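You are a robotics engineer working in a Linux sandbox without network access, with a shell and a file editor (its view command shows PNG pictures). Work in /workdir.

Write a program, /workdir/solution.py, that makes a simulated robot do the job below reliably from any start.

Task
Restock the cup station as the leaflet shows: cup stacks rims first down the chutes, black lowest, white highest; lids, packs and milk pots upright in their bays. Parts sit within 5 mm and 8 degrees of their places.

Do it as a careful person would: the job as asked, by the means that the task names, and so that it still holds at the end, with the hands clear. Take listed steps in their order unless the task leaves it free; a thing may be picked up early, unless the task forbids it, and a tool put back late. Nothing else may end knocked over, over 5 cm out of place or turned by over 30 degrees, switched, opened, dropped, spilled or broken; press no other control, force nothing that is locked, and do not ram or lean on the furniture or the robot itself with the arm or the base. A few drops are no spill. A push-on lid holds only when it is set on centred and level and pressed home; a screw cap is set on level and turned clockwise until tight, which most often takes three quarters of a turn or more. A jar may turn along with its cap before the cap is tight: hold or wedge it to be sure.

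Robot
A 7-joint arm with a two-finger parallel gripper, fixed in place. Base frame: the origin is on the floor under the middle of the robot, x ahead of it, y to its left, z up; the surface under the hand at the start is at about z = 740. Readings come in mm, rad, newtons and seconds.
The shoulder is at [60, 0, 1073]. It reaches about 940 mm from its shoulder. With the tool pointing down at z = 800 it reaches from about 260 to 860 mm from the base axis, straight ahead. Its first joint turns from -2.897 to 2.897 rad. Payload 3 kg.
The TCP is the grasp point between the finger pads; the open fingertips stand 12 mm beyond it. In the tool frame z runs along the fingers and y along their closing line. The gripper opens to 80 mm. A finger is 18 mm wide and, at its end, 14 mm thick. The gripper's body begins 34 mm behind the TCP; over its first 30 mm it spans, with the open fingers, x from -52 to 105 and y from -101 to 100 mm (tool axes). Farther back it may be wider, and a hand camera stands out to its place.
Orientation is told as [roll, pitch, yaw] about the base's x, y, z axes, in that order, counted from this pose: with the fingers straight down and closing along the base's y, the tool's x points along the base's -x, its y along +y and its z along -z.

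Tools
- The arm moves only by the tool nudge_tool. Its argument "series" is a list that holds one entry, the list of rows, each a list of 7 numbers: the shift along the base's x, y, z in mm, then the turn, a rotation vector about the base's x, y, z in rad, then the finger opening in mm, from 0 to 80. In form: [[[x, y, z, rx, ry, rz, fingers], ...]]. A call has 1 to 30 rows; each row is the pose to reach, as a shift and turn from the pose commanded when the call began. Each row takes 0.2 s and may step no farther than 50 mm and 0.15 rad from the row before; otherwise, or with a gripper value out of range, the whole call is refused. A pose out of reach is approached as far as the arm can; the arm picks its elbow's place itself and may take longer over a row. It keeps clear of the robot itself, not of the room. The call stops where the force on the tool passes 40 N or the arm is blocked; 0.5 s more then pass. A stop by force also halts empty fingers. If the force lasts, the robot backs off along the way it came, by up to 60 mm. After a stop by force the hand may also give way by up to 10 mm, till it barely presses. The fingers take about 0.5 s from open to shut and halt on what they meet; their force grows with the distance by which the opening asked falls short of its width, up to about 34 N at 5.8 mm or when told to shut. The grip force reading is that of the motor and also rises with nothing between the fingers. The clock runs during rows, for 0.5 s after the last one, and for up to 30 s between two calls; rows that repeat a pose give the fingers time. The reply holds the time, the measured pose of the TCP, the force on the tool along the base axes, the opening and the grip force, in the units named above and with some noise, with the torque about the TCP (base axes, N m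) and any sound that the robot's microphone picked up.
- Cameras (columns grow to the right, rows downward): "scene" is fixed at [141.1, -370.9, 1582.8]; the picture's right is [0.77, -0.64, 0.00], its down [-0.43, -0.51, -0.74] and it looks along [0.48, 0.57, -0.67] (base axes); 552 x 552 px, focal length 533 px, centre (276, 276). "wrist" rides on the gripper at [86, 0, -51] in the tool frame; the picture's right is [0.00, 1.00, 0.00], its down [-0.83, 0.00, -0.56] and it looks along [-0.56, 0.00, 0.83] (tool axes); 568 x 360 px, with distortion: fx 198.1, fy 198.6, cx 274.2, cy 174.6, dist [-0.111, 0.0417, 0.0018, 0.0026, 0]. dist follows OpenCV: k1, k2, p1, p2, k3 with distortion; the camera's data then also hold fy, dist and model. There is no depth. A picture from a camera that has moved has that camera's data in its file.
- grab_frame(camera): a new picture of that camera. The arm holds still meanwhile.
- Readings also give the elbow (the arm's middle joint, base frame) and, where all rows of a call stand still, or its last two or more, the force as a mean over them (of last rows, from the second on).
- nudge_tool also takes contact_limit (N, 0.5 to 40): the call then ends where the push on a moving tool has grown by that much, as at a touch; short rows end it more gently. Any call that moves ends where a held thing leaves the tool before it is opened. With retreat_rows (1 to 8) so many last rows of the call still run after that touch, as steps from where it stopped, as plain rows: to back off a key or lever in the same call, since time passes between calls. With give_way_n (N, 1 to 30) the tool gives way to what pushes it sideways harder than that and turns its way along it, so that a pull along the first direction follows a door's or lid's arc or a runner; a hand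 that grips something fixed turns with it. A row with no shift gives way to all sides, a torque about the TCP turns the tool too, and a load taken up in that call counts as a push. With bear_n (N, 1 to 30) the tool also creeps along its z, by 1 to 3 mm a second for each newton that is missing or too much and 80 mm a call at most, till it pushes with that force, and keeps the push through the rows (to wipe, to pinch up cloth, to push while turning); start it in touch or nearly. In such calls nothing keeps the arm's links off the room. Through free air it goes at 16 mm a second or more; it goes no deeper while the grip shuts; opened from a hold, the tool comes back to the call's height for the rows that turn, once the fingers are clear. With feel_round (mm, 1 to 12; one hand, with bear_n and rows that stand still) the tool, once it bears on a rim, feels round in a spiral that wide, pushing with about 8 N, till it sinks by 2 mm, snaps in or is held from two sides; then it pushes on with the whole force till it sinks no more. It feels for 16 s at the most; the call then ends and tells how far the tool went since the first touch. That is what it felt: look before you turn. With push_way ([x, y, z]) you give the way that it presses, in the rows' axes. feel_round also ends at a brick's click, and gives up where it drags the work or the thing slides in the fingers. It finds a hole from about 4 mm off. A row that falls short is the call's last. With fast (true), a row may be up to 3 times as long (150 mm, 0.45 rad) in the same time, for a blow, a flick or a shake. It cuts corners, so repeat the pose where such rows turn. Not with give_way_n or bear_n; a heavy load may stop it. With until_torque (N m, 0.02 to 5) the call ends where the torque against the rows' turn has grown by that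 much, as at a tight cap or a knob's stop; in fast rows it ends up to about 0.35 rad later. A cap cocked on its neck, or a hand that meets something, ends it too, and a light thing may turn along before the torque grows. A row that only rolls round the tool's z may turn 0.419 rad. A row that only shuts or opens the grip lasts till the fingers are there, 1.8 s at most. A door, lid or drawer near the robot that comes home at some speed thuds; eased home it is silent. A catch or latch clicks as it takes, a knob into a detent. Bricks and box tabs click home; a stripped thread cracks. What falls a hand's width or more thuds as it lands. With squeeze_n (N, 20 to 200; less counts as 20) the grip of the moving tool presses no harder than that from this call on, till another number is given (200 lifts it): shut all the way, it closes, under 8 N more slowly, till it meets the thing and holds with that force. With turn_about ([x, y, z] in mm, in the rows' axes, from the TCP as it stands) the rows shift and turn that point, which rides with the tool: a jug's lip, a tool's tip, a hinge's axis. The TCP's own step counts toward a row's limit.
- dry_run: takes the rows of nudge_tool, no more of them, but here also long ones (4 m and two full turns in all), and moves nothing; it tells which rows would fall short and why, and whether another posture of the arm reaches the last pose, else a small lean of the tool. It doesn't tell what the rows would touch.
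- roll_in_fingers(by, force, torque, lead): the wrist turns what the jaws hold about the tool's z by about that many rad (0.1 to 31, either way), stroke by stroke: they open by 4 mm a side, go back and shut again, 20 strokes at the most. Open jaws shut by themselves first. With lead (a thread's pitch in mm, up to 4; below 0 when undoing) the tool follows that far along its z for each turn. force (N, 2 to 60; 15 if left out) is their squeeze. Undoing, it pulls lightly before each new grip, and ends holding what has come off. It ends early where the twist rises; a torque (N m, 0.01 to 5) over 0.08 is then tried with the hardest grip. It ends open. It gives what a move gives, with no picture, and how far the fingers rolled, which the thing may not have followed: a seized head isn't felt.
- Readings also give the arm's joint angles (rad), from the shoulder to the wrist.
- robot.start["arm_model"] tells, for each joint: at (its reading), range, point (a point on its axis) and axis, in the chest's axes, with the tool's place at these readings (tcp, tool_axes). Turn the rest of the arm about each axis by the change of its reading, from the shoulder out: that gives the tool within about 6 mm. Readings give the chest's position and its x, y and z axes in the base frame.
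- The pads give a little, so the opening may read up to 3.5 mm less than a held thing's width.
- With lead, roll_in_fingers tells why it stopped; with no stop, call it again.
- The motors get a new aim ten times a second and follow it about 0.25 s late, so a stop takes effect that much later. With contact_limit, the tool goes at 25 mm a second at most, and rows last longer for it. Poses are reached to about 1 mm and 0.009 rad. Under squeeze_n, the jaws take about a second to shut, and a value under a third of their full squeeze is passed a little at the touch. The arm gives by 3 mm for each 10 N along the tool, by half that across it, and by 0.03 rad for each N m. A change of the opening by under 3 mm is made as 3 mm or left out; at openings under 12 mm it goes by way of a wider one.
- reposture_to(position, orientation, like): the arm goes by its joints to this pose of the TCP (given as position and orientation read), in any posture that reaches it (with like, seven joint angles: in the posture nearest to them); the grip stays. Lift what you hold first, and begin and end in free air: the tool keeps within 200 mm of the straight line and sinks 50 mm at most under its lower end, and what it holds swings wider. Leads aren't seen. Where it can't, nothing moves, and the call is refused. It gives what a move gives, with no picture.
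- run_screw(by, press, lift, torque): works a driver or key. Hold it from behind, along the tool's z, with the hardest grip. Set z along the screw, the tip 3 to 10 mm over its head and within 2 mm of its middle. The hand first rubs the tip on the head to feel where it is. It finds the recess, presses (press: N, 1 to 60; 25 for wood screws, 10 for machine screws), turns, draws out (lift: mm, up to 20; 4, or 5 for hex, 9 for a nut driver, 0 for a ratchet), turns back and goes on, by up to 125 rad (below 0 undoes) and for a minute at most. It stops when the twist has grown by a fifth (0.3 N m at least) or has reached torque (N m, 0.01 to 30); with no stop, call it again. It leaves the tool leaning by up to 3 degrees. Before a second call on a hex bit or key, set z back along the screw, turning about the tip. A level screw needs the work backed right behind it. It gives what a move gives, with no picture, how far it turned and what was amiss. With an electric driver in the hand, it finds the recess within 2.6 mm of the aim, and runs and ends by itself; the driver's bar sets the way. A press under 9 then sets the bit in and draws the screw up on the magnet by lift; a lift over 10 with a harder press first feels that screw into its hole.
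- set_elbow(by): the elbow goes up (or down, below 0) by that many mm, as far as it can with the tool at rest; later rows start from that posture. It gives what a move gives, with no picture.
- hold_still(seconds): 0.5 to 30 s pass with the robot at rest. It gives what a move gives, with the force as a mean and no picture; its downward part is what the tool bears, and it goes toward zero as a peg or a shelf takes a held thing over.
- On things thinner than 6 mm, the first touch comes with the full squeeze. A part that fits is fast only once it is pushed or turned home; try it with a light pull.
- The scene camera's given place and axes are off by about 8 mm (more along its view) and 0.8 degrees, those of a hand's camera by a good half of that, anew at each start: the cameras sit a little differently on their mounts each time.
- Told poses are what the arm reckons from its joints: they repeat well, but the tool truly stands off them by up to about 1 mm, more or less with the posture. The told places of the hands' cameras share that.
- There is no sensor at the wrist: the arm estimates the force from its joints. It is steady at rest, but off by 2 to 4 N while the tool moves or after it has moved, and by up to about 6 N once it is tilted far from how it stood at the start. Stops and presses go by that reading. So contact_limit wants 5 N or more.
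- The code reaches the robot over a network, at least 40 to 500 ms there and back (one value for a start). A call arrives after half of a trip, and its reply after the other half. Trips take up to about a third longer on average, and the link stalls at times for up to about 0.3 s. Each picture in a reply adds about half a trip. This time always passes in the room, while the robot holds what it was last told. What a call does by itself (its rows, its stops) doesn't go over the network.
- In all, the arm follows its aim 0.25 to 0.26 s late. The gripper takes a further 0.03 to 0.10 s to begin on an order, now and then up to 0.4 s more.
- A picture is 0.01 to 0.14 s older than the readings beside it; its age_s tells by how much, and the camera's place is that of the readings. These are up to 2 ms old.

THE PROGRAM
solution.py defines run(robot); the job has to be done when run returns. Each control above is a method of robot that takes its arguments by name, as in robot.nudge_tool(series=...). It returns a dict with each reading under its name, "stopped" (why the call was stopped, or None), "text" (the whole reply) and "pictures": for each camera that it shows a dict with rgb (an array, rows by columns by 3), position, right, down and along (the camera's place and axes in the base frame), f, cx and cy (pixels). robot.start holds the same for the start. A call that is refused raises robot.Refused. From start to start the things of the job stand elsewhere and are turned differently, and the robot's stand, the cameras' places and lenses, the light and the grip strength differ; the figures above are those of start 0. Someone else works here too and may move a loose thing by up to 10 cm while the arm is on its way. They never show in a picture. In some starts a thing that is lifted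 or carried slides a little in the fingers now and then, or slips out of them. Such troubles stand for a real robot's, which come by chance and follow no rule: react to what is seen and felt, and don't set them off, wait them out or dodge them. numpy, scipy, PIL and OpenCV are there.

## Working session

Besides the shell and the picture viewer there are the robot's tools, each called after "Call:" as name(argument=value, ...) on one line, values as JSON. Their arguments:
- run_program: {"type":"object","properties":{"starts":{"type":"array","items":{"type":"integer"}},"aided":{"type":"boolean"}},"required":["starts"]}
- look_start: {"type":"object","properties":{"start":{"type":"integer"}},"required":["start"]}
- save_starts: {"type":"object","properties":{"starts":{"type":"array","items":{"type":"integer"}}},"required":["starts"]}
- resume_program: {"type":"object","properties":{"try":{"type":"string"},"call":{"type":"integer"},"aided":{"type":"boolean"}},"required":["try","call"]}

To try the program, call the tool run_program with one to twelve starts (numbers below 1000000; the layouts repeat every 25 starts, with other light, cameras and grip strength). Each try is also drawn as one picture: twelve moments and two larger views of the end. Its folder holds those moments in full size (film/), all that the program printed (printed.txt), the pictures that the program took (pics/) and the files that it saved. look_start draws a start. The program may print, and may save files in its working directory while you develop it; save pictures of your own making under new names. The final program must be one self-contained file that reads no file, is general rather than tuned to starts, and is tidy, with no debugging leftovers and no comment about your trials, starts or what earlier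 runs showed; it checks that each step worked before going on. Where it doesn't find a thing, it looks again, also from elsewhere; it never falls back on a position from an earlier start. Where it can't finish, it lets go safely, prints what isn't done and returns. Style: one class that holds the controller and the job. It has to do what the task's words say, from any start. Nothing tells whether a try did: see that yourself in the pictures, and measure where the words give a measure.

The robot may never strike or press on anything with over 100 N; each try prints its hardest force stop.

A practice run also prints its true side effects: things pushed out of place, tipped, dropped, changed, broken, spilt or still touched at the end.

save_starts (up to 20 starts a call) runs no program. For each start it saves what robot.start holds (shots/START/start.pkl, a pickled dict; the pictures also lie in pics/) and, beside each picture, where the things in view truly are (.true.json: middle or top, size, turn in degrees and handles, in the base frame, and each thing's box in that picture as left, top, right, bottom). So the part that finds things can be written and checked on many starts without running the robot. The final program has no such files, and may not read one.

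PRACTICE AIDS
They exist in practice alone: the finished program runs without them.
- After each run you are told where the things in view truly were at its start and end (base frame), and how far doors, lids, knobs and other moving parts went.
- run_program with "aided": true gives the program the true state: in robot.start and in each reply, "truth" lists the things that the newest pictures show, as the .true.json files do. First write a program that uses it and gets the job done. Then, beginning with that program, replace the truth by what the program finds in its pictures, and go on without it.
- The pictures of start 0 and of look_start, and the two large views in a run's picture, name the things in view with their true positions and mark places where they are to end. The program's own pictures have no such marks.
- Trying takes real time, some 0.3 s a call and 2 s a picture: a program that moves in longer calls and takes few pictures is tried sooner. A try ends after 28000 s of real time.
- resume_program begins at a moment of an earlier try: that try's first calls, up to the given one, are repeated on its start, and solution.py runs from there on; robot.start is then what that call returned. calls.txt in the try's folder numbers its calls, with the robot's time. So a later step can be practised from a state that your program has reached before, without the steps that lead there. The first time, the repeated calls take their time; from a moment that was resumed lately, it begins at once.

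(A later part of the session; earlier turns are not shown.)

```bash
cd /workdir; cat src/d_arm.py src/e_path.py src/f_station.py
```

```text
    # ----- the arm -----

    def tool(self):
        """The measured pose of the tool."""
        turn = Rotation.from_euler("xyz", self.reading["orientation"]).as_rotvec()
        return pose(self.reading["position"], turn) @ DOWN

    def joints(self):
        return np.array(self.reading["joint angles"], float)

    def learn_arm(self, start):
        model = start["arm_model"]
        chest = pose(start["chest position"])
        chest[:3, :3] = np.array(start["chest axes"]).T
        tool = pose(model["tcp"], Rotation.from_matrix(np.array(model["tool_axes"]).T).as_rotvec())
        low, high = np.array(model["range"], float).T
        points = carry(chest, model["point"])
        axes = unit(np.array(model["axis"]) @ chest[:3, :3].T)
        twists = np.zeros((7, 4, 4))
        twists[:, :3, :3] = np.cross(np.eye(3), axes[:, None])
        twists[:, :3, 3] = np.cross(points, axes)
        self.arm = Record(rest=np.array(model["at"]), low=low, high=high, tool=chest @ tool,
                          points=points, axes=axes, twists=twists)
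        self.shoulder = points[1]

    def forward(self, joints):
        """The tool's poses and each joint's place and axis, for rows of joint angles."""
        arm, angles = self.arm, (joints - self.arm.rest)[..., None, None]
        links = np.eye(4) + np.sin(angles) * arm.twists + (1 - np.cos(angles)) * (arm.twists @ arm.twists)
        for k in range(1, 7):
            links[:, k] = links[:, k - 1] @ links[:, k]
        turns = links[..., :3, :3]
        points = (turns @ arm.points[..., None])[..., 0] + links[..., :3, 3]
        return links[:, 6] @ arm.tool, points, (turns @ arm.axes[..., None])[..., 0]

    def inverse(self, tools, joints, rounds=14):
        """Joint angles near given ones for some tool poses, and which of them are reached."""
        low, high = self.arm.low + 0.06, self.arm.high - 0.06
        joints = first = np.clip(np.broadcast_to(joints, (len(tools), 7)), low, high)
        for left in range(rounds, 0, -1):
            reached, points, axes = self.forward(joints)
            shift, turn = difference(reached, tools)
            error = np.c_[shift / 300, turn]
            levers = np.cross(axes, reached[:, None, :3, 3] - points) / 300
            jacobian = np.concatenate([levers, axes], 2).swapaxes(1, 2)
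            ease = np.clip(np.minimum(joints - low, high - joints) / 0.25, 0.02, 1)
            weighted = jacobian * (ease * [1, 1, 0.3, 1, 1, 1, 1])[:, None]
            wish = np.zeros_like(joints)
            if left > 9:
                wish += (np.maximum(low + 0.35 - joints, 0) - np.maximum(joints - high + 0.35, 0)) / 2
                wish[:, 2] += 0.15 * (first - joints)[:, 2]
            wanted = error[..., None] - jacobian @ wish[..., None]
            pull = np.linalg.solve(weighted @ jacobian.swapaxes(1, 2) + 3e-4 * np.eye(6), wanted)
            step = wish + (weighted.swapaxes(1, 2) @ pull)[..., 0]
            step /= np.maximum(1, 2 * np.abs(step).max(1, keepdims=True))
            joints = np.clip(joints + step, low, high)
        return joints, norm(error, axis=1) < 0.003

    def postures(self, tools, elbow=0):
        """Joint angles for tool poses, with the elbow up, or out to one side and the wrist turned over."""
        wrist = tools[:, :3, 3] - 200 * tools[:, :3, 2] - self.shoulder
        seed = [-elbow, 0.7, 1.1 * elbow, 2.3, -2.2 * elbow, 0.8, 0] if elbow else [0, 0.3, 0, 1.9, 0, 0.9, 0]
        joints = np.tile(seed, (len(tools), 1))
        joints[:, 0] += np.arctan2(wrist[:, 1], wrist[:, 0])
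        rest = inv(self.forward(joints)[0]) @ tools
        roll = np.arctan2(rest[:, 1, 0] - rest[:, 0, 1], rest[:, 0, 0] + rest[:, 1, 1])
        least = (self.arm.low[6] + self.arm.high[6]) / 2 - np.pi
        joints[:, 6] = (roll - least) % (2 * np.pi) + least
        return self.inverse(tools, joints, 30)

    def strain(self, joints):
        """How near the joints are to their limits: 0 when far, over 1 when too near."""
        spare = np.minimum(joints - self.arm.low, self.arm.high - joints).min(-1)
        return np.clip((0.4 - spare) / 0.3, 0, None)

    def heed(self, reading):
        """Takes in a reply, and notices when the load is gone."""
        self.reading, part = reading, self.held
        if part and reading["stopped"]:
            part.jolted = True
        if part and ("left the tool" in str(reading["stopped"]) or reading["grip_width"] < 12):
            self.held = None
            self.forget(part)
            raise Setback(f"the {part.sort.name} slipped out of the fingers")

    def send(self, rows, **options):
        rows = [[float(value) for value in row] + [float(self.opening)] for row in rows]
        self.heed(self.robot.nudge_tool(series=[rows], **options))

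    def glide(self, goal, touch=None):
        """Moves the tool straight to a pose, till a touch if asked; tells whether it arrived."""
        shift, turn = difference(self.tool(), goal)
        stride = 5 if touch else 22 if self.held else 30
        count = int(np.clip(max(norm(shift) / stride, norm(turn) / 0.08), 0, 28)) + 2
        shares = np.arange(1, count + 1) / count
        if not touch:
            shares = (shares + (1 - np.cos(np.pi * shares)) / 2) / 2
        self.send(np.outer(shares, np.r_[shift, turn]), **({"contact_limit": touch} if touch else {}))
        return not self.reading["stopped"] and norm(difference(self.tool(), goal)[0]) < 3

    def settle(self, goal):
        """Takes out what is left between the measured pose and the goal."""
        for _ in range(4):
            shift, turn = difference(self.tool(), goal)
            if norm(shift) < 0.35 and norm(turn) < 0.003:
                break
            self.glide(goal)

    def grip(self, opening):
        """Opens the fingers, or shuts them gently; returns the gap between them."""
        self.opening = opening
        self.send(np.zeros((2, 6)), squeeze_n=20)
        return self.reading["grip_width"]

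    def swing(self, joints, stride=1.0):
        """Moves by the joints, in legs short enough to keep to the checked way."""
        start = self.joints()
        legs = int(np.max(np.abs(joints - start) / [1.0, 0.8, 0.8, 1.2, 1.2, 1.2, 3.0]) / stride) + 1
        for via in np.linspace(start, joints, legs + 1)[1:]:
            tool = self.forward(via[None])[0][0]
            angles = Rotation.from_matrix((tool @ DOWN)[:3, :3]).as_euler("xyz")
            try:
                self.heed(self.robot.reposture_to(
                    position=tool[:3, 3].tolist(), orientation=angles.tolist(), like=via.tolist()))
            except self.robot.Refused as refusal:
                if stride < 1:
                    raise NoWay(f"the arm refuses a move: {refusal}") from refusal
                return self.swing(joints, 0.3)
            if self.reading["stopped"]:
                raise Setback(f"the arm was stopped: {self.reading['stopped']}")

    # ----- free paths -----

    def obstacles(self, without=None, layer=0):
        """All solids in the robot's frame, the table first; a layer on it may stand for loose parts."""
        column = ring(115, 0) + self.shoulder * (1, 1, 0)
        solids = [block((-2000, 2000), (-2000, 2000), (0, TABLE + layer)),
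                  solid(column, column + Z * (self.shoulder[2] + 110))]
        return solids + moved(self.station, STATION) + self.shelf + self.part_solids(without or self.held)

    def part_solids(self, without=None):
        return [s for part in self.parts if part is not without for s in moved(part.pose, part.kind.solids)]

    @staticmethod
    def hand_points(opening):
        finger = FINGER_POINTS + Y * opening / 2
        return np.vstack([PALM_POINTS, finger, finger * (1, -1, 1)])

    def moving_points(self):
        """The hand and its load, with room for the load to slide, in the tool's frame."""
        points = self.hand_points(self.reading["grip_width"])
        if self.held:
            kind = self.held.kind
            load = np.vstack([kind.points, kind.points[kind.points[:, 2] < 1] - SAG * kind.height * Z])
            points = np.vstack([points, carry(self.held.hold, load)])
        return points

    def arm_room(self, joints, solids):
        """How far the forearm and the wrist stay from the solids."""
        _, points, axes = self.forward(joints)
        forearm = points[:, 5:6] - np.arange(0, 400, 35)[:, None] * axes[:, 4:5]
        flank = [forearm[:, :5] + side * axes[:, 5:6] for side in (40, 75)]
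        centres = np.concatenate([forearm, *flank, (points[:, 5:6] + points[:, 6:]) / 2], 1)
        return clearance(centres, solids[:1] + solids[2:], 100) - 57

    def layer(self):
        """The height of the tallest part that may still stand anywhere on the table."""
        return max([slot.sort.kind.height for slot in self.slots if not slot.part], default=CUP.height)

    def detours(self, start, goal, count):
        """Joint angles by way of which the arm may get round something between two postures."""
        bases = np.linspace(start, goal, 3)
        tools = self.forward(bases)[0]
        inward = unit((self.shoulder - tools[:, :3, 3]) * (1, 1, 0))
        steps = [pose(Z * rise + inward * pull) @ tools
                 for rise, pull in product((0, 45, 100, 170, 260), (0, 60, 130, 210, -70))][1:]
        near, reached = self.inverse(np.concatenate(steps), np.tile(bases, (len(steps), 1)), 18)
        far = start + (goal - start) * self.random.random((count, 7))
        far[:, [1, 3, 5]] += self.random.uniform((-0.9, -1.2, -0.2), (0.2, 0.2, 0.6), (count, 3))
        lane = pose(lattice((-250, -170, -80, 80, 170, 250), (-165, -195), (45 + self.layer(), 150)))
        lane = self.station @ lane[:, None] @ spin(Z, range(0, 360, 45)) @ DOWN
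        front, usable = self.postures(lane.reshape(-1, 4, 4))
        joints = np.vstack([near[reached], far, front[usable & bool(self.held)]])
        return joints[self.strain(joints) < 1]

    def route(self, goal, margin, count):
        """The stops of a short way to some joint angles that is clear and keeps a load low, or None."""
        stops, points = np.array([self.joints(), goal]), self.moving_points()
        solids = self.obstacles(layer=self.layer())

        def room(joints, points):
            tools = self.forward(joints)[0]
            return np.minimum(clearance(carry(tools, points), solids, 20), self.arm_room(joints, solids))

        ends, spare = self.forward(stops)[0][:, :3, 3], room(stops, points)

        def clear(joints, points):
            away = norm(self.forward(joints)[0][:, None, :3, 3] - ends, axis=2)
            return room(joints, points) >= np.minimum(margin, (spare - 2 + away * margin / 180).min(1))

        def passable(first, last):
            way = np.linspace(first, last, int(norm((last - first) * LEVERS) / 15) + 2)
            return clear(way[::3], points[::8]).all() and clear(way, points).all()

        if passable(*stops):
            return [goal]
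        detours = self.detours(*stops, count)
        stops = np.vstack([stops, detours[clear(detours, points)]])
        _, depth, height = carry(inv(self.station), self.forward(stops)[0][:, :3, 3]).T
        fall = (height + 6 * np.maximum(-200 - depth, 0)) * bool(self.held)
        costs = norm((stops[:, None] - stops) * LEVERS, axis=2) * (1 + (fall[:, None] + fall) / 200) + 80
        checked = set()
        while (before := dijkstra(costs, indices=1, return_predecessors=True)[1])[0] >= 0:
            chain = [0]
            while chain[-1] != 1:
                chain.append(before[chain[-1]])
            for leg in zip(chain, chain[1:]):
                if leg not in checked and not passable(*stops[list(leg)]):
                    costs[leg] = costs[leg[::-1]] = 0
                    break
                checked.add(leg)
            else:
                return list(stops[chain[1:]])
        return None

    def find_route(self, goal):
        for margin, count in ((18, 60), (12, 120), (7, 200)):
            if stops := self.route(goal, margin, count):
                return stops
        raise NoWay("there is no free way for the arm")

    def travel(self, goal):
        for joints in self.find_route(goal):
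            self.swing(joints)

    def vantage(self, point, distance, side, tilt=20):
        """Joint angles that aim the camera at a point, or None.

        The camera stands to the given side of the hand, in degrees from the station's
        front. Where that is out of reach or too near to something, the view leans.
        """
        sight = spin(Y, -20)[:3, 2]
        outward = unit((point - self.shoulder) * (1, 1, 0))
        leans, sides = np.array(list(product((0, 12, -12, 24, 36, 48), (0, 25, -25)))).T
        upright = pose(turn=difference(np.eye(4), self.station)[1]) @ spin(Z, 90 + side + sides)
        tools = (pose(point) @ spin(np.cross(outward, Z), leans) @ upright @ spin(Y, tilt) @ DOWN
                 @ pose(-distance * sight - CAMERA))
        joints, reached = self.postures(tools)
        solids = self.obstacles(layer=self.layer())
        room = clearance(carry(tools, self.moving_points()), solids, 40)
        good = np.flatnonzero(reached & (room > 25) & (self.arm_room(joints, solids) > 25)
                              & (self.strain(joints) < 1))
        return joints[good[0]] if len(good) else None

    def look_at(self, point, distance, side, tilt=20):
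        """A list with a picture of a point of the station's frame; empty if none can be had."""
        joints = self.vantage(carry(self.station, [point])[0], distance, side, tilt)
        if joints is None:
            return []
        try:
            self.travel(joints)
        except NoWay:
            return []
        return [self.look()]

    # ----- finding the station -----

    def guess_station(self, views):
        """The likeliest poses of the dark station on the light table, best first."""
        step = 8
        xs, ys = np.arange(-200, 1200, step), np.arange(-1100, 1100, step)
        both = (-185, -175, -165, 165, 175, 185)
        layers = ((0, 0.7, lattice(range(-220, 221, 10), (-135, -125), [0])),
                  (0, 0.3, lattice((-235, 235), range(-120, 0, 10), [0])),
                  (PLATE_TOP, 0.7, lattice(range(-95, 96, 10), (-95, -85, -75), [0])),
                  (PLATE_TOP, -0.4, lattice(range(-95, 96, 10), (-45, -25, -5), [0])),
                  (PLATE_TOP, -0.4, lattice((-135, -125, 125, 135), range(-95, 0, 10), [0])),
                  (70, -0.3, lattice(range(-95, 96, 10), (20, 35, 50), [0])),
                  (70, -0.4, lattice(both, range(-90, 100, 15), [0])),
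                  (150, -0.2, lattice(both, range(0, 100, 15), [0])))
        maps = {z: 0 for z, _, _ in layers}
        for view, z in product(views, maps):
            light = np.minimum(view.grey / np.percentile(view.grey, 90), 0.7) - 0.4
            light, valid = self.flatten(view, light, self.floor_grid(pose(Z * TABLE), xs, ys, z))
            maps[z] = maps[z] + blur(light * valid, 0.7) / len(views)
        found = []
        for yaw in range(0, 360, 4):
            score = 0
            for z, weight, points in layers:
                kernel = np.zeros((71, 71), np.float32)
                cells = (carry(spin(Z, yaw), points) / step).round().astype(int) + 35
                np.add.at(kernel, (cells[:, 1], cells[:, 0]), weight / len(points))
                score += cv2.filter2D(maps[z], -1, kernel, borderType=cv2.BORDER_CONSTANT)
            facing = (xs * np.sin(yaw * DEG) - ys[:, None] * np.cos(yaw * DEG)) < -200
            _, best, _, (column, row) = cv2.minMaxLoc(score * facing)
            found.append((best, pose((xs[column], ys[row], TABLE)) @ spin(Z, yaw)))
        return sorted(found, key=lambda entry: -entry[0])

    def station_edges(self, view, frame):
        """The edges of the milk plate and its wells, the foot and the towers that are in sight."""
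        eye = carry(inv(frame), [self.eye(view)[:3, 3]])[0]
        rims = np.vstack([edge(ring(WELL_RADIUS, 0, 48)[::-1] + well, 1) for well in WELLS])
        level = np.vstack([rims, edge(PLATE.corners[[1, 5, 7, 3]], 1)])
        facing = (np.cross(level[:, 3:6], Z) * unit(eye - level[:, :3])).sum(1)
        foot = silhouette(FOOT.corners, eye, -1, 8)
        edges = np.vstack([level[np.r_[facing[:len(rims)] > -0.1, facing[len(rims):] < 0]],
                           foot[~hidden(eye, foot[:, :3], [PLATE])]])
        edges = edges[~hidden(eye, edges[:, :3], TOWERS + [PACK_BAYS] + LID_BAYS)]
        for x, side in zip(TOWER_FACES, (-X, X, -X, X)):
            line = edge([(x, y, z) for y, z in TOWER_SIDE], -1, 6, closed=False)
            rim, toward = np.cross(X, line[:, 3:6]), eye - line[:, :3]
            line[:, 3:6] *= np.sign((np.cross(line[:, 3:6], toward) * (rim + side)).sum(1))[:, None]
            grazed = (toward @ side > 0) != ((toward * rim).sum(1) > 0)
            backed = hidden(eye, eye + 4 * (2.5 * (rim + side) - toward), TOWERS + [PACK_BAYS])
            edges = np.vstack([edges, line[grazed & ~backed]])
        return edges[self.in_sight(view, carry(frame, edges[:, :3]), self.part_solids())]

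    def seek_station(self, view, span, degrees):
        """The pose near the one believed at which the station's edges fit a picture best."""
        shifts = np.arange(-span, span + 1, 2.5)
        turns = spin(Z, np.arange(-degrees, degrees + 0.1, 1.25))
        steps = (pose(lattice(shifts, shifts, [0]))[:, None] @ turns).reshape(-1, 4, 4)
        return self.seek([view], lambda *seen: self.station_edges(*seen)[::3], self.station,
                         self.station @ steps)

    def shift_station(self, frame):
        """Takes the station, with all that is in it, to stand level at a new pose."""
        self.station = pose((*frame[:2, 3], TABLE), Z * np.arctan2(frame[1, 0], frame[0, 0]))
        for slot in self.slots:
            if slot.part:
                slot.part.pose = self.station @ slot.seat

    def fit_station(self, views):
        """The station's pose as some pictures show it, and how well it fits."""
        def place(numbers):
            return self.station @ pose(numbers[:3], Z * numbers[3])

        numbers, quality = self.fit(views, self.station_edges, place, (2, 2, 1, 0.01))
        return place(numbers), quality

    def sight_station(self, view):
        """The station's pose by one picture, which has to bear out the one believed."""
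        frame, quality = self.fit_station([view])
        if quality < 0.25 or apart(frame, self.station) > 5:
            self.unsure = True
            raise Setback("the station is not quite where it was")
        return frame

    def locate_station(self):
        """Looks where the station stands now."""
        views = [view for shot in STATION_SHOTS[:3] for view in self.look_at(*shot)]
        for span in (15, 100) if views else []:
            before = self.station
            self.shift_station(self.seek_station(views[0], span, 7.5)[1])
            frame, quality = self.fit_station(views)
            self.shift_station(frame if quality > 0.3 else before)
            if quality > 0.3:
                self.unsure = False
                return
        raise Setback("the station cannot be made out")

    def calibrate(self, views):
        """Finds the station's pose and the error of the camera's mount together."""
        slack = np.array([4, 4, 4, 0.012, 0.012, 0.012, 10, 10, 0.05])
        marks = np.vstack([WELLS, lattice((-170, 170), [-60], [100])])
        start, mount = self.station, self.mount

        def place(numbers):
            self.mount = mount @ pose(numbers[:3], numbers[3:6])
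            self.station = start @ pose((*numbers[6:8], 0), Z * numbers[8])
            return self.station

        def misses(numbers):
            points = carry(place(numbers), marks)
            return np.concatenate([*((self.project(view, points) - seen).ravel()
                                     for view, seen in sightings), numbers / slack])

        rough = np.zeros(9)
        for span in (25, 10):
            sightings = [(view, self.project(view, carry(self.seek_station(view, span, 1.25)[1], marks)))
                         for view in views]
            rough = least_squares(misses, rough, loss="cauchy", f_scale=2, x_scale=slack).x
            place(rough)
        fine, quality = self.fit(views, self.station_edges, lambda numbers: place(rough + numbers), slack)
        place(rough + fine)
        return quality

    def find_shelf(self, views):
        """Places the shelf by its own and the leaflet's edges; tells how well they fit."""
        towers = moved(self.station, TOWERS)

        def model(view, frame):
            eye = carry(inv(frame), [self.eye(view)[:3, 3]])[0]
            board = silhouette(SHELF_BOARD.corners, eye, 0, 12)
            edges = np.vstack([board[~hidden(eye, board[:, :3], SHELF[1:2])], edge(LEAFLET, 1, 12)])
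            return edges[self.in_sight(view, carry(frame, edges[:, :3]), towers)]

        frame = self.station @ pose(Y * 175)
        for xs, ys, yaws in (([0], range(-60, 91, 3), range(-12, 13)), (range(-120, 121, 3), [0], [0]),
                             (range(-4, 5, 2), range(-4, 5, 2), np.arange(-1, 1.1, 0.5))):
            steps = (pose(lattice(xs, ys, [0]))[:, None] @ spin(Z, yaws)).reshape(-1, 4, 4)
            score, frame = self.seek(views, model, frame, frame @ steps)
        self.shelf = moved(frame, SHELF + WALLS)
        return score
```

```bash
cd /workdir; cat src/g_parts.py; 
```

```text
    # ----- finding the parts -----

    def furniture(self):
        return moved(self.station, TOWERS + [PACK_BAYS, PLATE] + LID_BAYS) + self.shelf

    def tones(self, view):
        """Lightness and warmth of each pixel, against the table's colour in that picture."""
        if view.tones is None:
            spots = carry(self.station, lattice(range(-600, 601, 30), range(-220, 400, 30), [0]))
            spots = spots[self.in_sight(view, spots, self.furniture() + moved(self.station, [FOOT]))]
            if len(spots) > 15:
                white = np.median(sample(view.smooth, self.project(view, spots)), 0)
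            else:
                white = np.percentile(view.smooth, 85, axis=(0, 1))
            colour = view.smooth / np.maximum(white, 30).astype(np.float32)
            light = colour.mean(2)
            view.tones = np.dstack([light, (colour[..., 0] - colour[..., 2]) / (light + 0.03)])
        return view.tones

    @staticmethod
    def painted(tones, paint):
        return ((tones > paint[::2]) & (tones < paint[1::2])).all(-1)

    def outline(self, part):
        """The edge model of a part among the other things."""
        others = self.furniture() + self.part_solids(part)

        def model(view, frame):
            eye = carry(inv(frame), [self.eye(view)[:3, 3]])[0]
            step = max(1.5, norm(eye - Z * part.kind.height / 2) / 70)
            lines = [(silhouette(body.corners, eye, 0, step), body) for body in part.sort.outlined]
            lines += [(edge(mark, 0, step), None) for mark in part.kind.marks if eye[2] > mark[0, 2] + 5]
            edges = np.vstack([
                line[~hidden(eye, line[:, :3], [body for body in part.kind.bodies if body is not own])]
                for line, own in lines])
            return edges[self.in_sight(view, carry(frame, edges[:, :3]), others)]

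        return model

    def colour_share(self, part, frame, patch, paint, views):
        """The share of a patch of a part at some pose that shows a paint; None if it is not in sight."""
        others = self.furniture() + self.part_solids(part)
        points, normals, hits = carry(frame, patch[:, :3]), patch[:, 3:] @ frame[:3, :3].T, []
        for view in views:
            slant = (unit(self.eye(view)[:3, 3] - points) * normals).sum(1)
            seen = points[((slant > 0.12) | (slant == 0)) & self.in_sight(view, points, others)]
            hits += list(self.painted(self.pick_pixels(self.tones(view), self.project(view, seen)), paint))
        return np.mean(hits) if len(hits) > 4 else None

    def colour_match(self, part, views):
        """How well a part shows the paints of its sort; its first patch has to be in sight."""
        first, *others = (self.colour_share(part, part.pose, *patch, views) for patch in part.sort.patches)
        return min(share for share in (first or 0, *others) if share is not None)

    def best_views(self, part, views, count=4):
        """The pictures that show most of a part from nearest."""
        model = self.outline(part)
        middle = carry(part.pose, [Z * part.kind.height / 2])
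        near = [view for view in views if self.in_sight(view, middle, [])[0]]
        sizes = [len(model(view, part.pose)) for view in near]
        return [near[k] for k in np.argsort(sizes)[::-1][:count] if sizes[k] > 12]

    def likeness(self, part, views):
        """How well a part's edges and colours fit the pictures, up to 1."""
        edges = self.seek(views, self.outline(part), part.pose, part.pose[None])[0]
        return edges * min(1, 0.2 + self.colour_match(part, views))

    def refine(self, part, views, reaches=(3, 2, 1.5)):
        """Shifts and turns a part on the table till it fits the pictures."""
        start = part.pose

        def place(numbers):
            frame = pose(turn=Z * numbers[2]) @ start
            frame[:3, 3] = start[:3, 3] + (*numbers[:2], 0)
            return frame

        slack = (5, 5, 1e-6 if part.kind.disc and start[2, 2] ** 2 > 0.9 else 0.15)
        part.pose = place(self.fit(views, self.outline(part), place, slack, reaches)[0])

    def peaks(self, views, z, solids, measure, least):
        """The places on the table over which a measure peaks, taken where pictures fall on a level plane."""
        grid = self.floor_grid(self.station, np.arange(-640, 640, 2.0), np.arange(-330, 420, 2.0), z)
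        coarse, total, weights = grid[2::5, 2::5], 0, 0.4
        for view in views:
            eye = self.eye(view)[:3, 3]
            flat, valid = self.flatten(view, np.dstack([view.smooth, self.filled(view)]), grid)
            free = ~hidden(eye, coarse.reshape(-1, 3), solids).reshape(coarse.shape[:2])
            steep = free * unit(eye - coarse)[..., 2].clip(0) ** 3
            weight = cv2.erode(cv2.resize(steep, valid.shape[::-1]) * valid, np.ones((9, 9)))
            down, across = np.gradient(flat[..., :3], axis=(0, 1))
            slopes = (across + 1j * down) * (weight > 0)[..., None]
            power = (np.abs(slopes) ** 2).sum(2) + (view.grain / 1.5) ** 2
            total = total + weight * measure((slopes ** 2).sum(2) / power, flat[..., 3])
            weights = weights + weight
        score = blur(total / weights, 0.8)
        found = (score == cv2.dilate(score, np.ones((21, 21)))) & (score > least)
        spots = (grid[found] - z * Z)[np.argsort(-score[found])]
        return spots[clearance(spots[:, None] + 3 * Z, moved(self.station, [FOOT]) + self.part_solids(), 10) > 8]

    def filled(self, view):
        """Where a picture shows the colour of a pack's filling."""
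        return np.any([self.painted(self.tones(view), paint) for paint in (WOOD, GOLD, NAVY)], 0)

    def hints(self, kind, views):
        """Places where a part of some kind may stand, by its round top or its filling's colour."""
        radius, z = kind.disc or (0, 75)
        offsets = np.arange(-16, 17) * 2.0
        spokes = offsets + 1j * offsets[:, None]
        kernel = np.exp(-((np.abs(spokes) - radius) / 1.8) ** 2)
        kernel = kernel / kernel.sum() * np.exp(2j * np.angle(spokes))

        def measure(edges, filled):
            if kind.disc:
                return cv2.filter2D(edges.real, -1, kernel.real) + cv2.filter2D(edges.imag, -1, kernel.imag)
            return blur(filled, 5) - 0.5 * blur(filled, 16)

        return self.peaks(views, z, self.furniture(), measure, 0.13)

    def odd_spots(self, views):
        """Places where edges run in all directions although no known thing is there."""
        def measure(edges, _):
            return blur(np.abs(edges), 11) - np.hypot(blur(edges.real, 11), blur(edges.imag, 11))

        return self.peaks(views, 20, self.furniture() + self.part_solids(), measure, 0.03)

    def room_for(self, part):
        """Whether a part could be where it is believed to be, for the other things there."""
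        points = carry(part.pose, part.kind.points)[None]
        return clearance(points, moved(self.station, STATION) + self.shelf + self.part_solids(part), 1)[0] > -4.5

    def classify(self, part, sorts, views):
        """Gives a part the sort whose colours it shows best; tells how well."""
        matches = []
        for part.sort in sorts:
            matches.append(self.colour_match(part, views))
        part.sort = sorts[np.argmax(matches)]
        return max(matches)

    def examine(self, sorts, rest, spot, span, views):
        """The best account of a part of one of some like sorts that rests in some way near a spot."""
        part = Record(kind=sorts[0].kind, sort=sorts[0], pose=pose(spot) @ rest, slot=None, hemmed=None,
                      distinct=0.3, score=0)
        views = self.best_views(part, views)
        if not views or span < 20 and self.classify(part, sorts, views) < 0.15:
            return part
        model, steps = self.outline(part), range(-span, span + 1, 3)
        shifts = pose(lattice(steps, steps, [0]))
        yaws = range(0, 360 if rest[2, 2] ** 2 < 0.9 else 1 if part.kind.disc else 180, 10)
        trials = [self.seek(views, model, frame, shifts @ frame) for frame in pose(spot) @ spin(Z, yaws) @ rest]
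        accounts = []
        for _, frame in sorted(trials, key=lambda trial: -trial[0])[:1 + len(trials) // 8]:
            accounts.append(account := copy(part))
            account.pose = frame
            self.classify(account, sorts, views)
            self.refine(account, views)
            account.score = self.likeness(account, views) * self.room_for(account)
        best = max(accounts, key=lambda account: account.score)
        return self.tip(best, views) if span > 20 and best.score > 0.15 else best

    def tip(self, part, views):
        """An account of a part that may rest on something, if that is plainly better than the level one."""
        middle, tipped = pose(carry(part.pose, [Z * part.kind.height / 2])[0]), copy(part)

        def place(numbers):
            return middle @ pose(numbers[:3], numbers[3:]) @ inv(middle) @ part.pose

        slack = (5, 5, 5, 0.2, 0.2, 0.2)
        tipped.pose = place(self.fit(views, self.outline(part), place, slack, (4, 3, 2, 1.5, 1.5))[0])
        lowest = carry(tipped.pose, part.kind.points)[:, 2].min() - TABLE
        tipped.score = self.likeness(tipped, views) * self.room_for(tipped) * (-4 < lowest < 10)
        return tipped if tipped.score > part.score + 0.08 else part

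    def missing(self, sort):
        return sort.count - sum(part.sort is sort for part in self.parts)

    def forget(self, part):
        """Notes that a part has to be looked for."""
        self.parts = [other for other in self.parts if other is not part]
        self.lost.append(part)
        self.scans = 0
        if part.slot:
            part.slot.part = None

    def presence(self, part, view):
        """How well a picture shows a part where it is believed to be; 1 if it cannot tell."""
        model = self.outline(part)
        if norm(self.eye(view)[:3, 3] - part.pose[:3, 3]) > 450 or len(model(view, part.pose)) < 35:
            return 1
        return self.seek([view], model, part.pose, NEARBY @ part.pose)[0]

    def seated(self, part, view):
        """Whether a picture shows a part in its place, by its edges and the colour of its top."""
        score, frame = self.seek([view], self.outline(part), part.pose, part.pose @ NEARBY)
        return score > 0.33 and (self.colour_share(part, frame, *part.sort.patches[-1], [view]) or 0) > 0.4

    def absent(self, view, place):
        """Forgets the loose parts near a pose that a picture does not show, and returns them."""
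        gone = [part for part in self.loose() if norm((part.pose - place)[:2, 3]) < 230
                and self.presence(part, view) < part.distinct]
        for part in gone:
            part.distinct -= 0.12
            self.forget(part)
        return gone

    def review(self, view):
        """Checks that the loose parts near the hand are still where they were."""
        if gone := self.absent(view, view.tool):
            raise Setback(f"the {gone[0].sort.name} is not seen where it was")

    def wanted(self):
        """The sorts of which parts are missing, in one list for each kind."""
        groups = [[sort for sort in sorts if self.missing(sort)] for sorts in (CUPS, PACKS, LIDS, [MILK])]
        return list(filter(None, groups))

    def adopt(self, accounts, least):
        """Takes the accounts over some score for true, the best first, as far as they do not clash."""
        accounts.sort(key=lambda part: part.score)
        while accounts and accounts[-1].score > least:
            part = accounts.pop()
            if self.missing(part.sort) and self.room_for(part):
                self.parts.append(part)

    def find_parts(self, views):
        """Adds the missing parts that the pictures show: the plainly upright ones, then the others."""
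        accounts = [self.examine(sorts, np.eye(4), spot, 0 if sorts[0].kind.disc else 15, views)
                    for sorts in self.wanted()
                    for spot in self.hints(sorts[0].kind, views)[:6 + sum(map(self.missing, sorts))]]
        self.adopt(accounts, 0.5)
        for spot in self.odd_spots(views)[:3 + sum(map(self.missing, SORTS))] if self.wanted() else []:
            accounts += [self.examine(sorts, rest, spot, max(21, int(0.4 * sorts[0].kind.height)), views)
                         for sorts in self.wanted() for rest in sorts[0].kind.rests]
            self.adopt(accounts, 0.6)
        self.adopt(accounts, LIKENESS)
```

```bash
cd /workdir; cat src/h_plan.py 
```

```text
    # ----- planning -----

    @staticmethod
    def grasp(level, lean, skew=0, roll=0):
        """The tool's pose in a part's frame; with a lean over 0 the camera is on top."""
        return (pose(np.multiply.outer(level, Z)) @ spin(Z, skew) @ spin(Y, lean) @ spin(X, roll)
                @ DOWN @ inv(PADS))

    def holds(self, kind):
        """The ways to hold a kind of part for putting it in its place, each with its cost."""
        handling = HANDLING[kind.name]
        return [(abs(lean) / 15 + (level - handling.levels[0]) / 3, inv(self.grasp(level, lean)))
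                for level, lean in product(handling.levels, handling.leans)]

    @staticmethod
    def worth(room):
        """What some room round the hand is worth: the first few mm count most."""
        return room + 2 * np.minimum(room - 6, 0)

    def approach(self, part, frames, holds, costs, opening, back, like=None):
        """The best of some ways to bring the hand to a part's pose and away again, or None.

        The hand comes down from a safe height and covers the last stretch against the
        vector back. Room counts for a way; its cost, strained joints and a posture unlike
        the one given count against it. After setbacks chance has a say, so that a way
        that failed is not taken again and again.
        """
        solids, hand = self.obstacles(part), self.hand_points(opening)
        frames, holds = np.broadcast_arrays(frames, holds)
        costs = costs + np.clip(self.setbacks - 1, 0, 5) * self.random.random(len(frames))
        tools, room = frames @ inv(holds), np.full(len(frames), np.inf)
        for points in (hand[::8], hand):
            rows = np.flatnonzero(room > LEAST_ROOM)
            room[rows] = clearance(carry(tools[rows], points), solids, AMPLE_ROOM)
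        rows = np.flatnonzero(room > LEAST_ROOM)
        best = None
        for elbow in (0, 1, -1):
            prices = costs[rows] + 8 * abs(elbow)
            if not len(rows) or best and best.merit > (self.worth(room[rows]) - prices).max() - 1:
                break
            joints, reached = self.postures(tools[rows], elbow)
            strain = self.strain(joints)
            usable = reached & (strain < 1) & (self.arm_room(joints, solids) > LEAST_ROOM)
            prices += np.abs(joints - (joints if like is None else like)) @ (0, 0, 1.5, 0, 1.5, 0, 0.5)
            hopes = self.worth(room[rows]) - prices - 5 * strain
            for k in [k for k in np.argsort(-hopes) if usable[k]][:20]:
                if best and best.merit > hopes[k] - 1:
                    break
                plan = Record(part=part, frame=frames[rows[k]], hold=holds[rows[k]], opening=opening, back=back)
                if self.lead_away(plan, joints[k], solids):
                    plan.merit -= prices[k]
                    best = plan if not best or plan.merit > best.merit else best
        return best

    def lead_away(self, plan, joints, solids):
        """Completes a plan with the best climb to the safe height; tells whether there is one."""
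        tool, kind = plan.frame @ inv(plan.hold), plan.part.kind
        hand = carry(tool, self.hand_points(plan.opening))
        load = carry(plan.frame, kind.points)
        shares, drifts = np.linspace(0, 1, 7), np.array([0, -0.3, 0.5, -0.7, 1, -1.2])
        near = (clearance(hand + np.outer(shares, plan.back)[:, None], solids, AMPLE_ROOM) + shares).min()
        if near < LEAST_ROOM:
            return False
        sunk = load - SAG * kind.height * plan.frame[:3, 2]
        lowest = min(hand[:, 2].min(), sunk[:, 2].min())
        rises = max(15, TABLE + self.layer() + 18 - lowest - plan.back[2]) + np.arange(0, 100, 15)
        free = clearance(sunk + plan.back + np.outer(rises, Z)[:, None], solids, 15 if kind is PACK else 2)
        rise = rises[free.argmax()]
        climbs = rise * (Z + np.outer(drifts, unit((tool[:3, 3] - self.shoulder) * (1, 1, 0))))
        ways = plan.back + climbs[:, None] * shares[:, None] ** 1.5
        stops = pose(ways[:, ::2]) @ tool
        angles, reached = self.inverse(stops.reshape(-1, 4, 4), joints, 18)
        rooms = np.where(reached, self.arm_room(angles, solids), -1).reshape(-1, 4).min(1)
        strains = np.maximum(self.strain(angles).reshape(-1, 4).max(1), self.strain(joints))
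        plan.merit = -np.inf
        for k in np.flatnonzero((rooms > LEAST_ROOM) & (strains < 1)):
            room, cost = min(near, rooms[k]), 5 * strains[k] + abs(drifts[k])
            if self.worth(room) - cost > plan.merit:
                room = min(room, clearance(hand + ways[k, 1:, None], solids, AMPLE_ROOM).min(),
                           clearance(load + ways[k, 1:, None], solids, AMPLE_ROOM).min() + 4)
                if room > LEAST_ROOM and self.worth(room) - cost > plan.merit:
                    plan.merit, plan.room = self.worth(room) - cost, room
                    plan.high, plan.joints = stops[k, -1], angles[4 * k + 3]
                    plan.swept = np.vstack([hand, load]) + np.vstack([0 * Z, ways[k]])[:, None]
        return plan.merit > -np.inf

    def plan_pick(self, part, hold, like=None):
        """How to take a part from the table so that it is held in some way."""
        turns = spin(Z, HANDLING[part.kind.name].turns)
        return self.approach(part, part.pose @ turns, hold, np.zeros(len(turns)),
                             part.kind.width + PICK_GAP, 50 * Z, like)

    def plan_release(self, part, slot, hold):
        """How to put a part that is held in some way into its place."""
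        handling = HANDLING[part.kind.name]
        seat, turns = self.station @ slot.seat, spin(Z, handling.turns)
        frames = np.concatenate([seat @ release @ turns for _, release in handling.releases])
        costs = np.repeat([cost for cost, _ in handling.releases], len(turns)).astype(float)
        camera = (frames @ inv(hold))[:, :3, 0]
        if part.kind is CUP:
            costs += 2 * (1 + camera @ seat[:3, 1])
        elif part.kind is PACK:
            costs += 1 + camera @ seat[:3, 0] * np.sign(slot.seat[0, 3])
        return self.approach(part, frames, hold, costs, part.kind.width + RELEASE_GAP,
                             seat[:3, 2] * (handling.depth + 12), np.zeros(7))

    def plan_transfer(self, slot, parts):
        """Of some parts, the one that best goes to a place, with the ways to do it; or None."""
        best = None
        for cost, hold in self.holds(slot.sort.kind):
            if best and best.merit > 3 * AMPLE_ROOM - cost - 5:
                continue
            release = self.plan_release(parts[0], slot, hold)
            for part in parts:
                if release and (not best or AMPLE_ROOM + 2 * release.merit - cost > best.merit + 1):
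                    pick = self.plan_pick(part, hold, release.joints)
                    merit = pick and pick.merit + 2 * release.merit - cost
                    if pick and (not best or merit > best.merit):
                        best = Record(slot=slot, pick=pick, release=release, merit=merit)
        return best

    def plan_rescue(self, part, roll=0):
        """Any way to take a part off the table, be it askew, that lets it be set down better; or None."""
        kind, leans = part.kind, (0, 12, -12, 25, -25, 37, -37, 45, 53, -50, 65, 80)
        levels = (74, 90) if kind is PACK else HANDLING[kind.name].levels
        if part.pose[2, 2] < -0.7:
            levels, leans = [0.45 * kind.height], (128, 135, 142)
        grips = np.array(list(product(levels, leans, range(0, 360, 10), {roll, -roll})), float)
        grips = grips[(carry(self.grasp(*grips.T), PALM_POINTS[::4])[..., 2].min(1) > 8) | (grips[:, 1] > 90)]
        heights, slants, skews, _ = grips.T
        costs, widths = np.abs(slants) / 40 + (heights - levels[0]) / 10, np.full(len(grips), kind.width)
        turns, grips[:, 2] = spin(Z, skews * (kind is not PACK)), skews * (kind is PACK)
        if kind is PACK:
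            costs += np.abs((grips[:, 2] + 45) % 90 - 45) / (8 if part.pose[2, 2] > 0.9 else 1)
            widths[np.abs(grips[:, 2] % 180 - 90) < 25] = 25
        plans = [self.approach(part, part.pose @ turns[rows], inv(self.grasp(*grips[rows].T)), costs[rows],
                               width + PICK_GAP, 50 * Z) for width in set(widths) for rows in [widths == width]]
        return max(filter(None, plans), key=lambda plan: plan.merit, default=None)

    def plan_drag(self, part):
        """How to draw a low part into the open with the shut fingers on its top, or None."""
        body = carry(part.pose, part.kind.points)
        top = np.r_[carry(part.pose, [0.3 * part.kind.height * Z])[0, :2], body[:, 2].max()]
        if top[2] > TABLE + 65:
            return None
        leans, yaws, _ = lattice((0, 15, -15, 30, -30), range(0, 360, 10), [0]).T
        tools = pose(top + 4 * Z) @ self.grasp(0 * leans, leans, yaws)
        plan = self.approach(part, part.pose, inv(tools) @ part.pose, np.abs(leans) / 10, 0, 50 * Z)
        if not plan:
            return None
        solids, shares = self.obstacles(part)[1:], np.linspace(0, 1, 9)[:, None]
        hand = carry(plan.frame @ inv(plan.hold), self.hand_points(0))
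        least = min(LEAST_ROOM, clearance(body[None], solids, 10)[0] - 1)
        ways = [way for length in (50, 90, 130) for way in ring(length, 0, 24)
                if carry(inv(self.station), [top + way])[0, 1] > -160
                and clearance(body + (shares * way)[:, None], solids, 10).min() > least
                and clearance(hand + (shares * way)[:, None], solids, 10).min() > LEAST_ROOM]
        plan.way = max(ways, default=None,
                       key=lambda way: clearance((body + way)[None], solids, 80)[0] - norm(way) / 10)
        return plan if ways else None

    def plan_set_down(self, part):
        """How to stand the held part on a free patch of the table, or else to lay it there; or None."""
        spots = carry(self.station, lattice(range(-480, 481, 20), range(-150, 121, 18), [0]))
        taken = moved(self.station, STATION) + moved(self.home, STATION) + self.shelf + self.part_solids(part)
        if part.kind is not POT:
            taken += moved(self.station, [block((-230, 230), (-400, 0), (0, 100))])
        free = clearance(spots[:, None] + np.outer((5, 20, 80), Z), taken, 110) - part.kind.width / 2
        costs = (np.abs(norm(spots - self.shoulder, axis=1) - 600) / 60 + norm(spots - part.pose[:3, 3], axis=1) / 150
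                 - free / 8)
        best = [k for k in np.argsort(costs) if free[k] > 22][:150:3]
        rest = part.kind.rests[1] @ spin(Z, 180) if part.hold[2, 2] > 0.4 else np.eye(4)
        turns = spin(Z, range(0, 360, 20)) @ rest
        frames = (pose(spots[best])[:, None] @ turns).reshape(-1, 4, 4)
        return self.approach(part, frames, part.hold, np.repeat(costs[best], len(turns)),
                             part.gap + PICK_GAP, 50 * Z, self.joints())

    def loose(self, sort=None):
        """The known parts that lie about on the table, all or those of one sort."""
        return [part for part in self.parts
                if not part.slot and part is not self.held and (sort is None or part.sort is sort)]

    def imagine(self, loose, filled, station):
        """A copy of the controller to plan in, with other loose parts, filled places and station's pose."""
        twin = copy(self)
        twin.station = station
        twin.parts = loose + [Record(kind=slot.sort.kind, pose=station @ slot.seat) for slot in filled]
        return twin

    def cleared(self, part):
        """A copy of the controller to plan in, in which only one part lies about."""
        return self.imagine([part], [slot for slot in self.slots if slot.part], self.station)

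    def in_the_way(self, swept, part=None):
        """The loose parts, but for one, that some moving points come near to, nearest first."""
        others = [other for other in self.loose() if other is not part]
        gaps = [clearance(swept, moved(other.pose, other.kind.solids), 20).min() for other in others]
        return [others[k] for k in np.argsort(gaps) if gaps[k] < 8]

    def plan_clearing(self, parts, roll=0, depth=2):
        """How to take away one of some parts, or else one that is in the way of that; or None."""
        plan = next(filter(None, (self.plan_rescue(part, roll) for part in parts)), None)
        for part in parts if depth else []:
            if not plan and (way := self.cleared(part).plan_rescue(part, roll)):
                plan = self.plan_clearing(self.in_the_way(way.swept, part), roll, depth - 1)
        return plan

    def hindrances(self, slot):
        """The parts that have to be moved so that a place can be filled: those for it, or others."""
        parts, holds = self.loose(slot.sort), [hold for _, hold in self.holds(slot.sort.kind)]
        if any(self.plan_release(parts[0], slot, hold) for hold in holds):
            return parts
        twin = self.cleared(parts[0])
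        way = next(filter(None, (twin.plan_release(parts[0], slot, hold) for hold in holds)), None)
        return self.in_the_way(way.swept) if way else []

    def access(self, part, station):
        """The room for taking a part when it is the only one about and the chutes are full."""
        if carry(inv(self.home), [part.pose[:3, 3]])[0, 1] < 40:
            return AMPLE_ROOM
        chutes = [slot for slot in self.slots if slot.sort.kind is CUP]
        plan = self.imagine([part], chutes, station).plan_rescue(part)
        return plan.room if plan else 0

    def hemmed_in(self):
        """The loose parts that stand too close behind the station."""
        for part in self.loose():
            if part.hemmed is None:
                part.hemmed = self.access(part, self.home) < 5
        return [part for part in self.loose() if part.hemmed]

    def plan_slide(self, part):
        """A pose of the station that frees a part, with the parts in the way of sliding it there."""
        away = -np.sign(carry(inv(self.home), [part.pose[:3, 3]])[0, 0])
        options = []
        for x, y in product((60, 100, 130), (0, -40)):
            goal = self.home @ pose((away * x, y, 0))
            swept = carry(self.home @ pose(np.linspace((0, 0, 0), (away * x, y, 0), 10)), STATION_POINTS)
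            blockers = self.in_the_way(swept, part)
            if clearance(swept, self.shelf, 10).min() > 4 and (room := self.access(part, goal)):
                options.append((self.worth(room) - norm((x, y)) / 40 - 3 * len(blockers), goal, blockers))
        return max(options, key=lambda option: option[0], default=(0, None, []))[1:]
```

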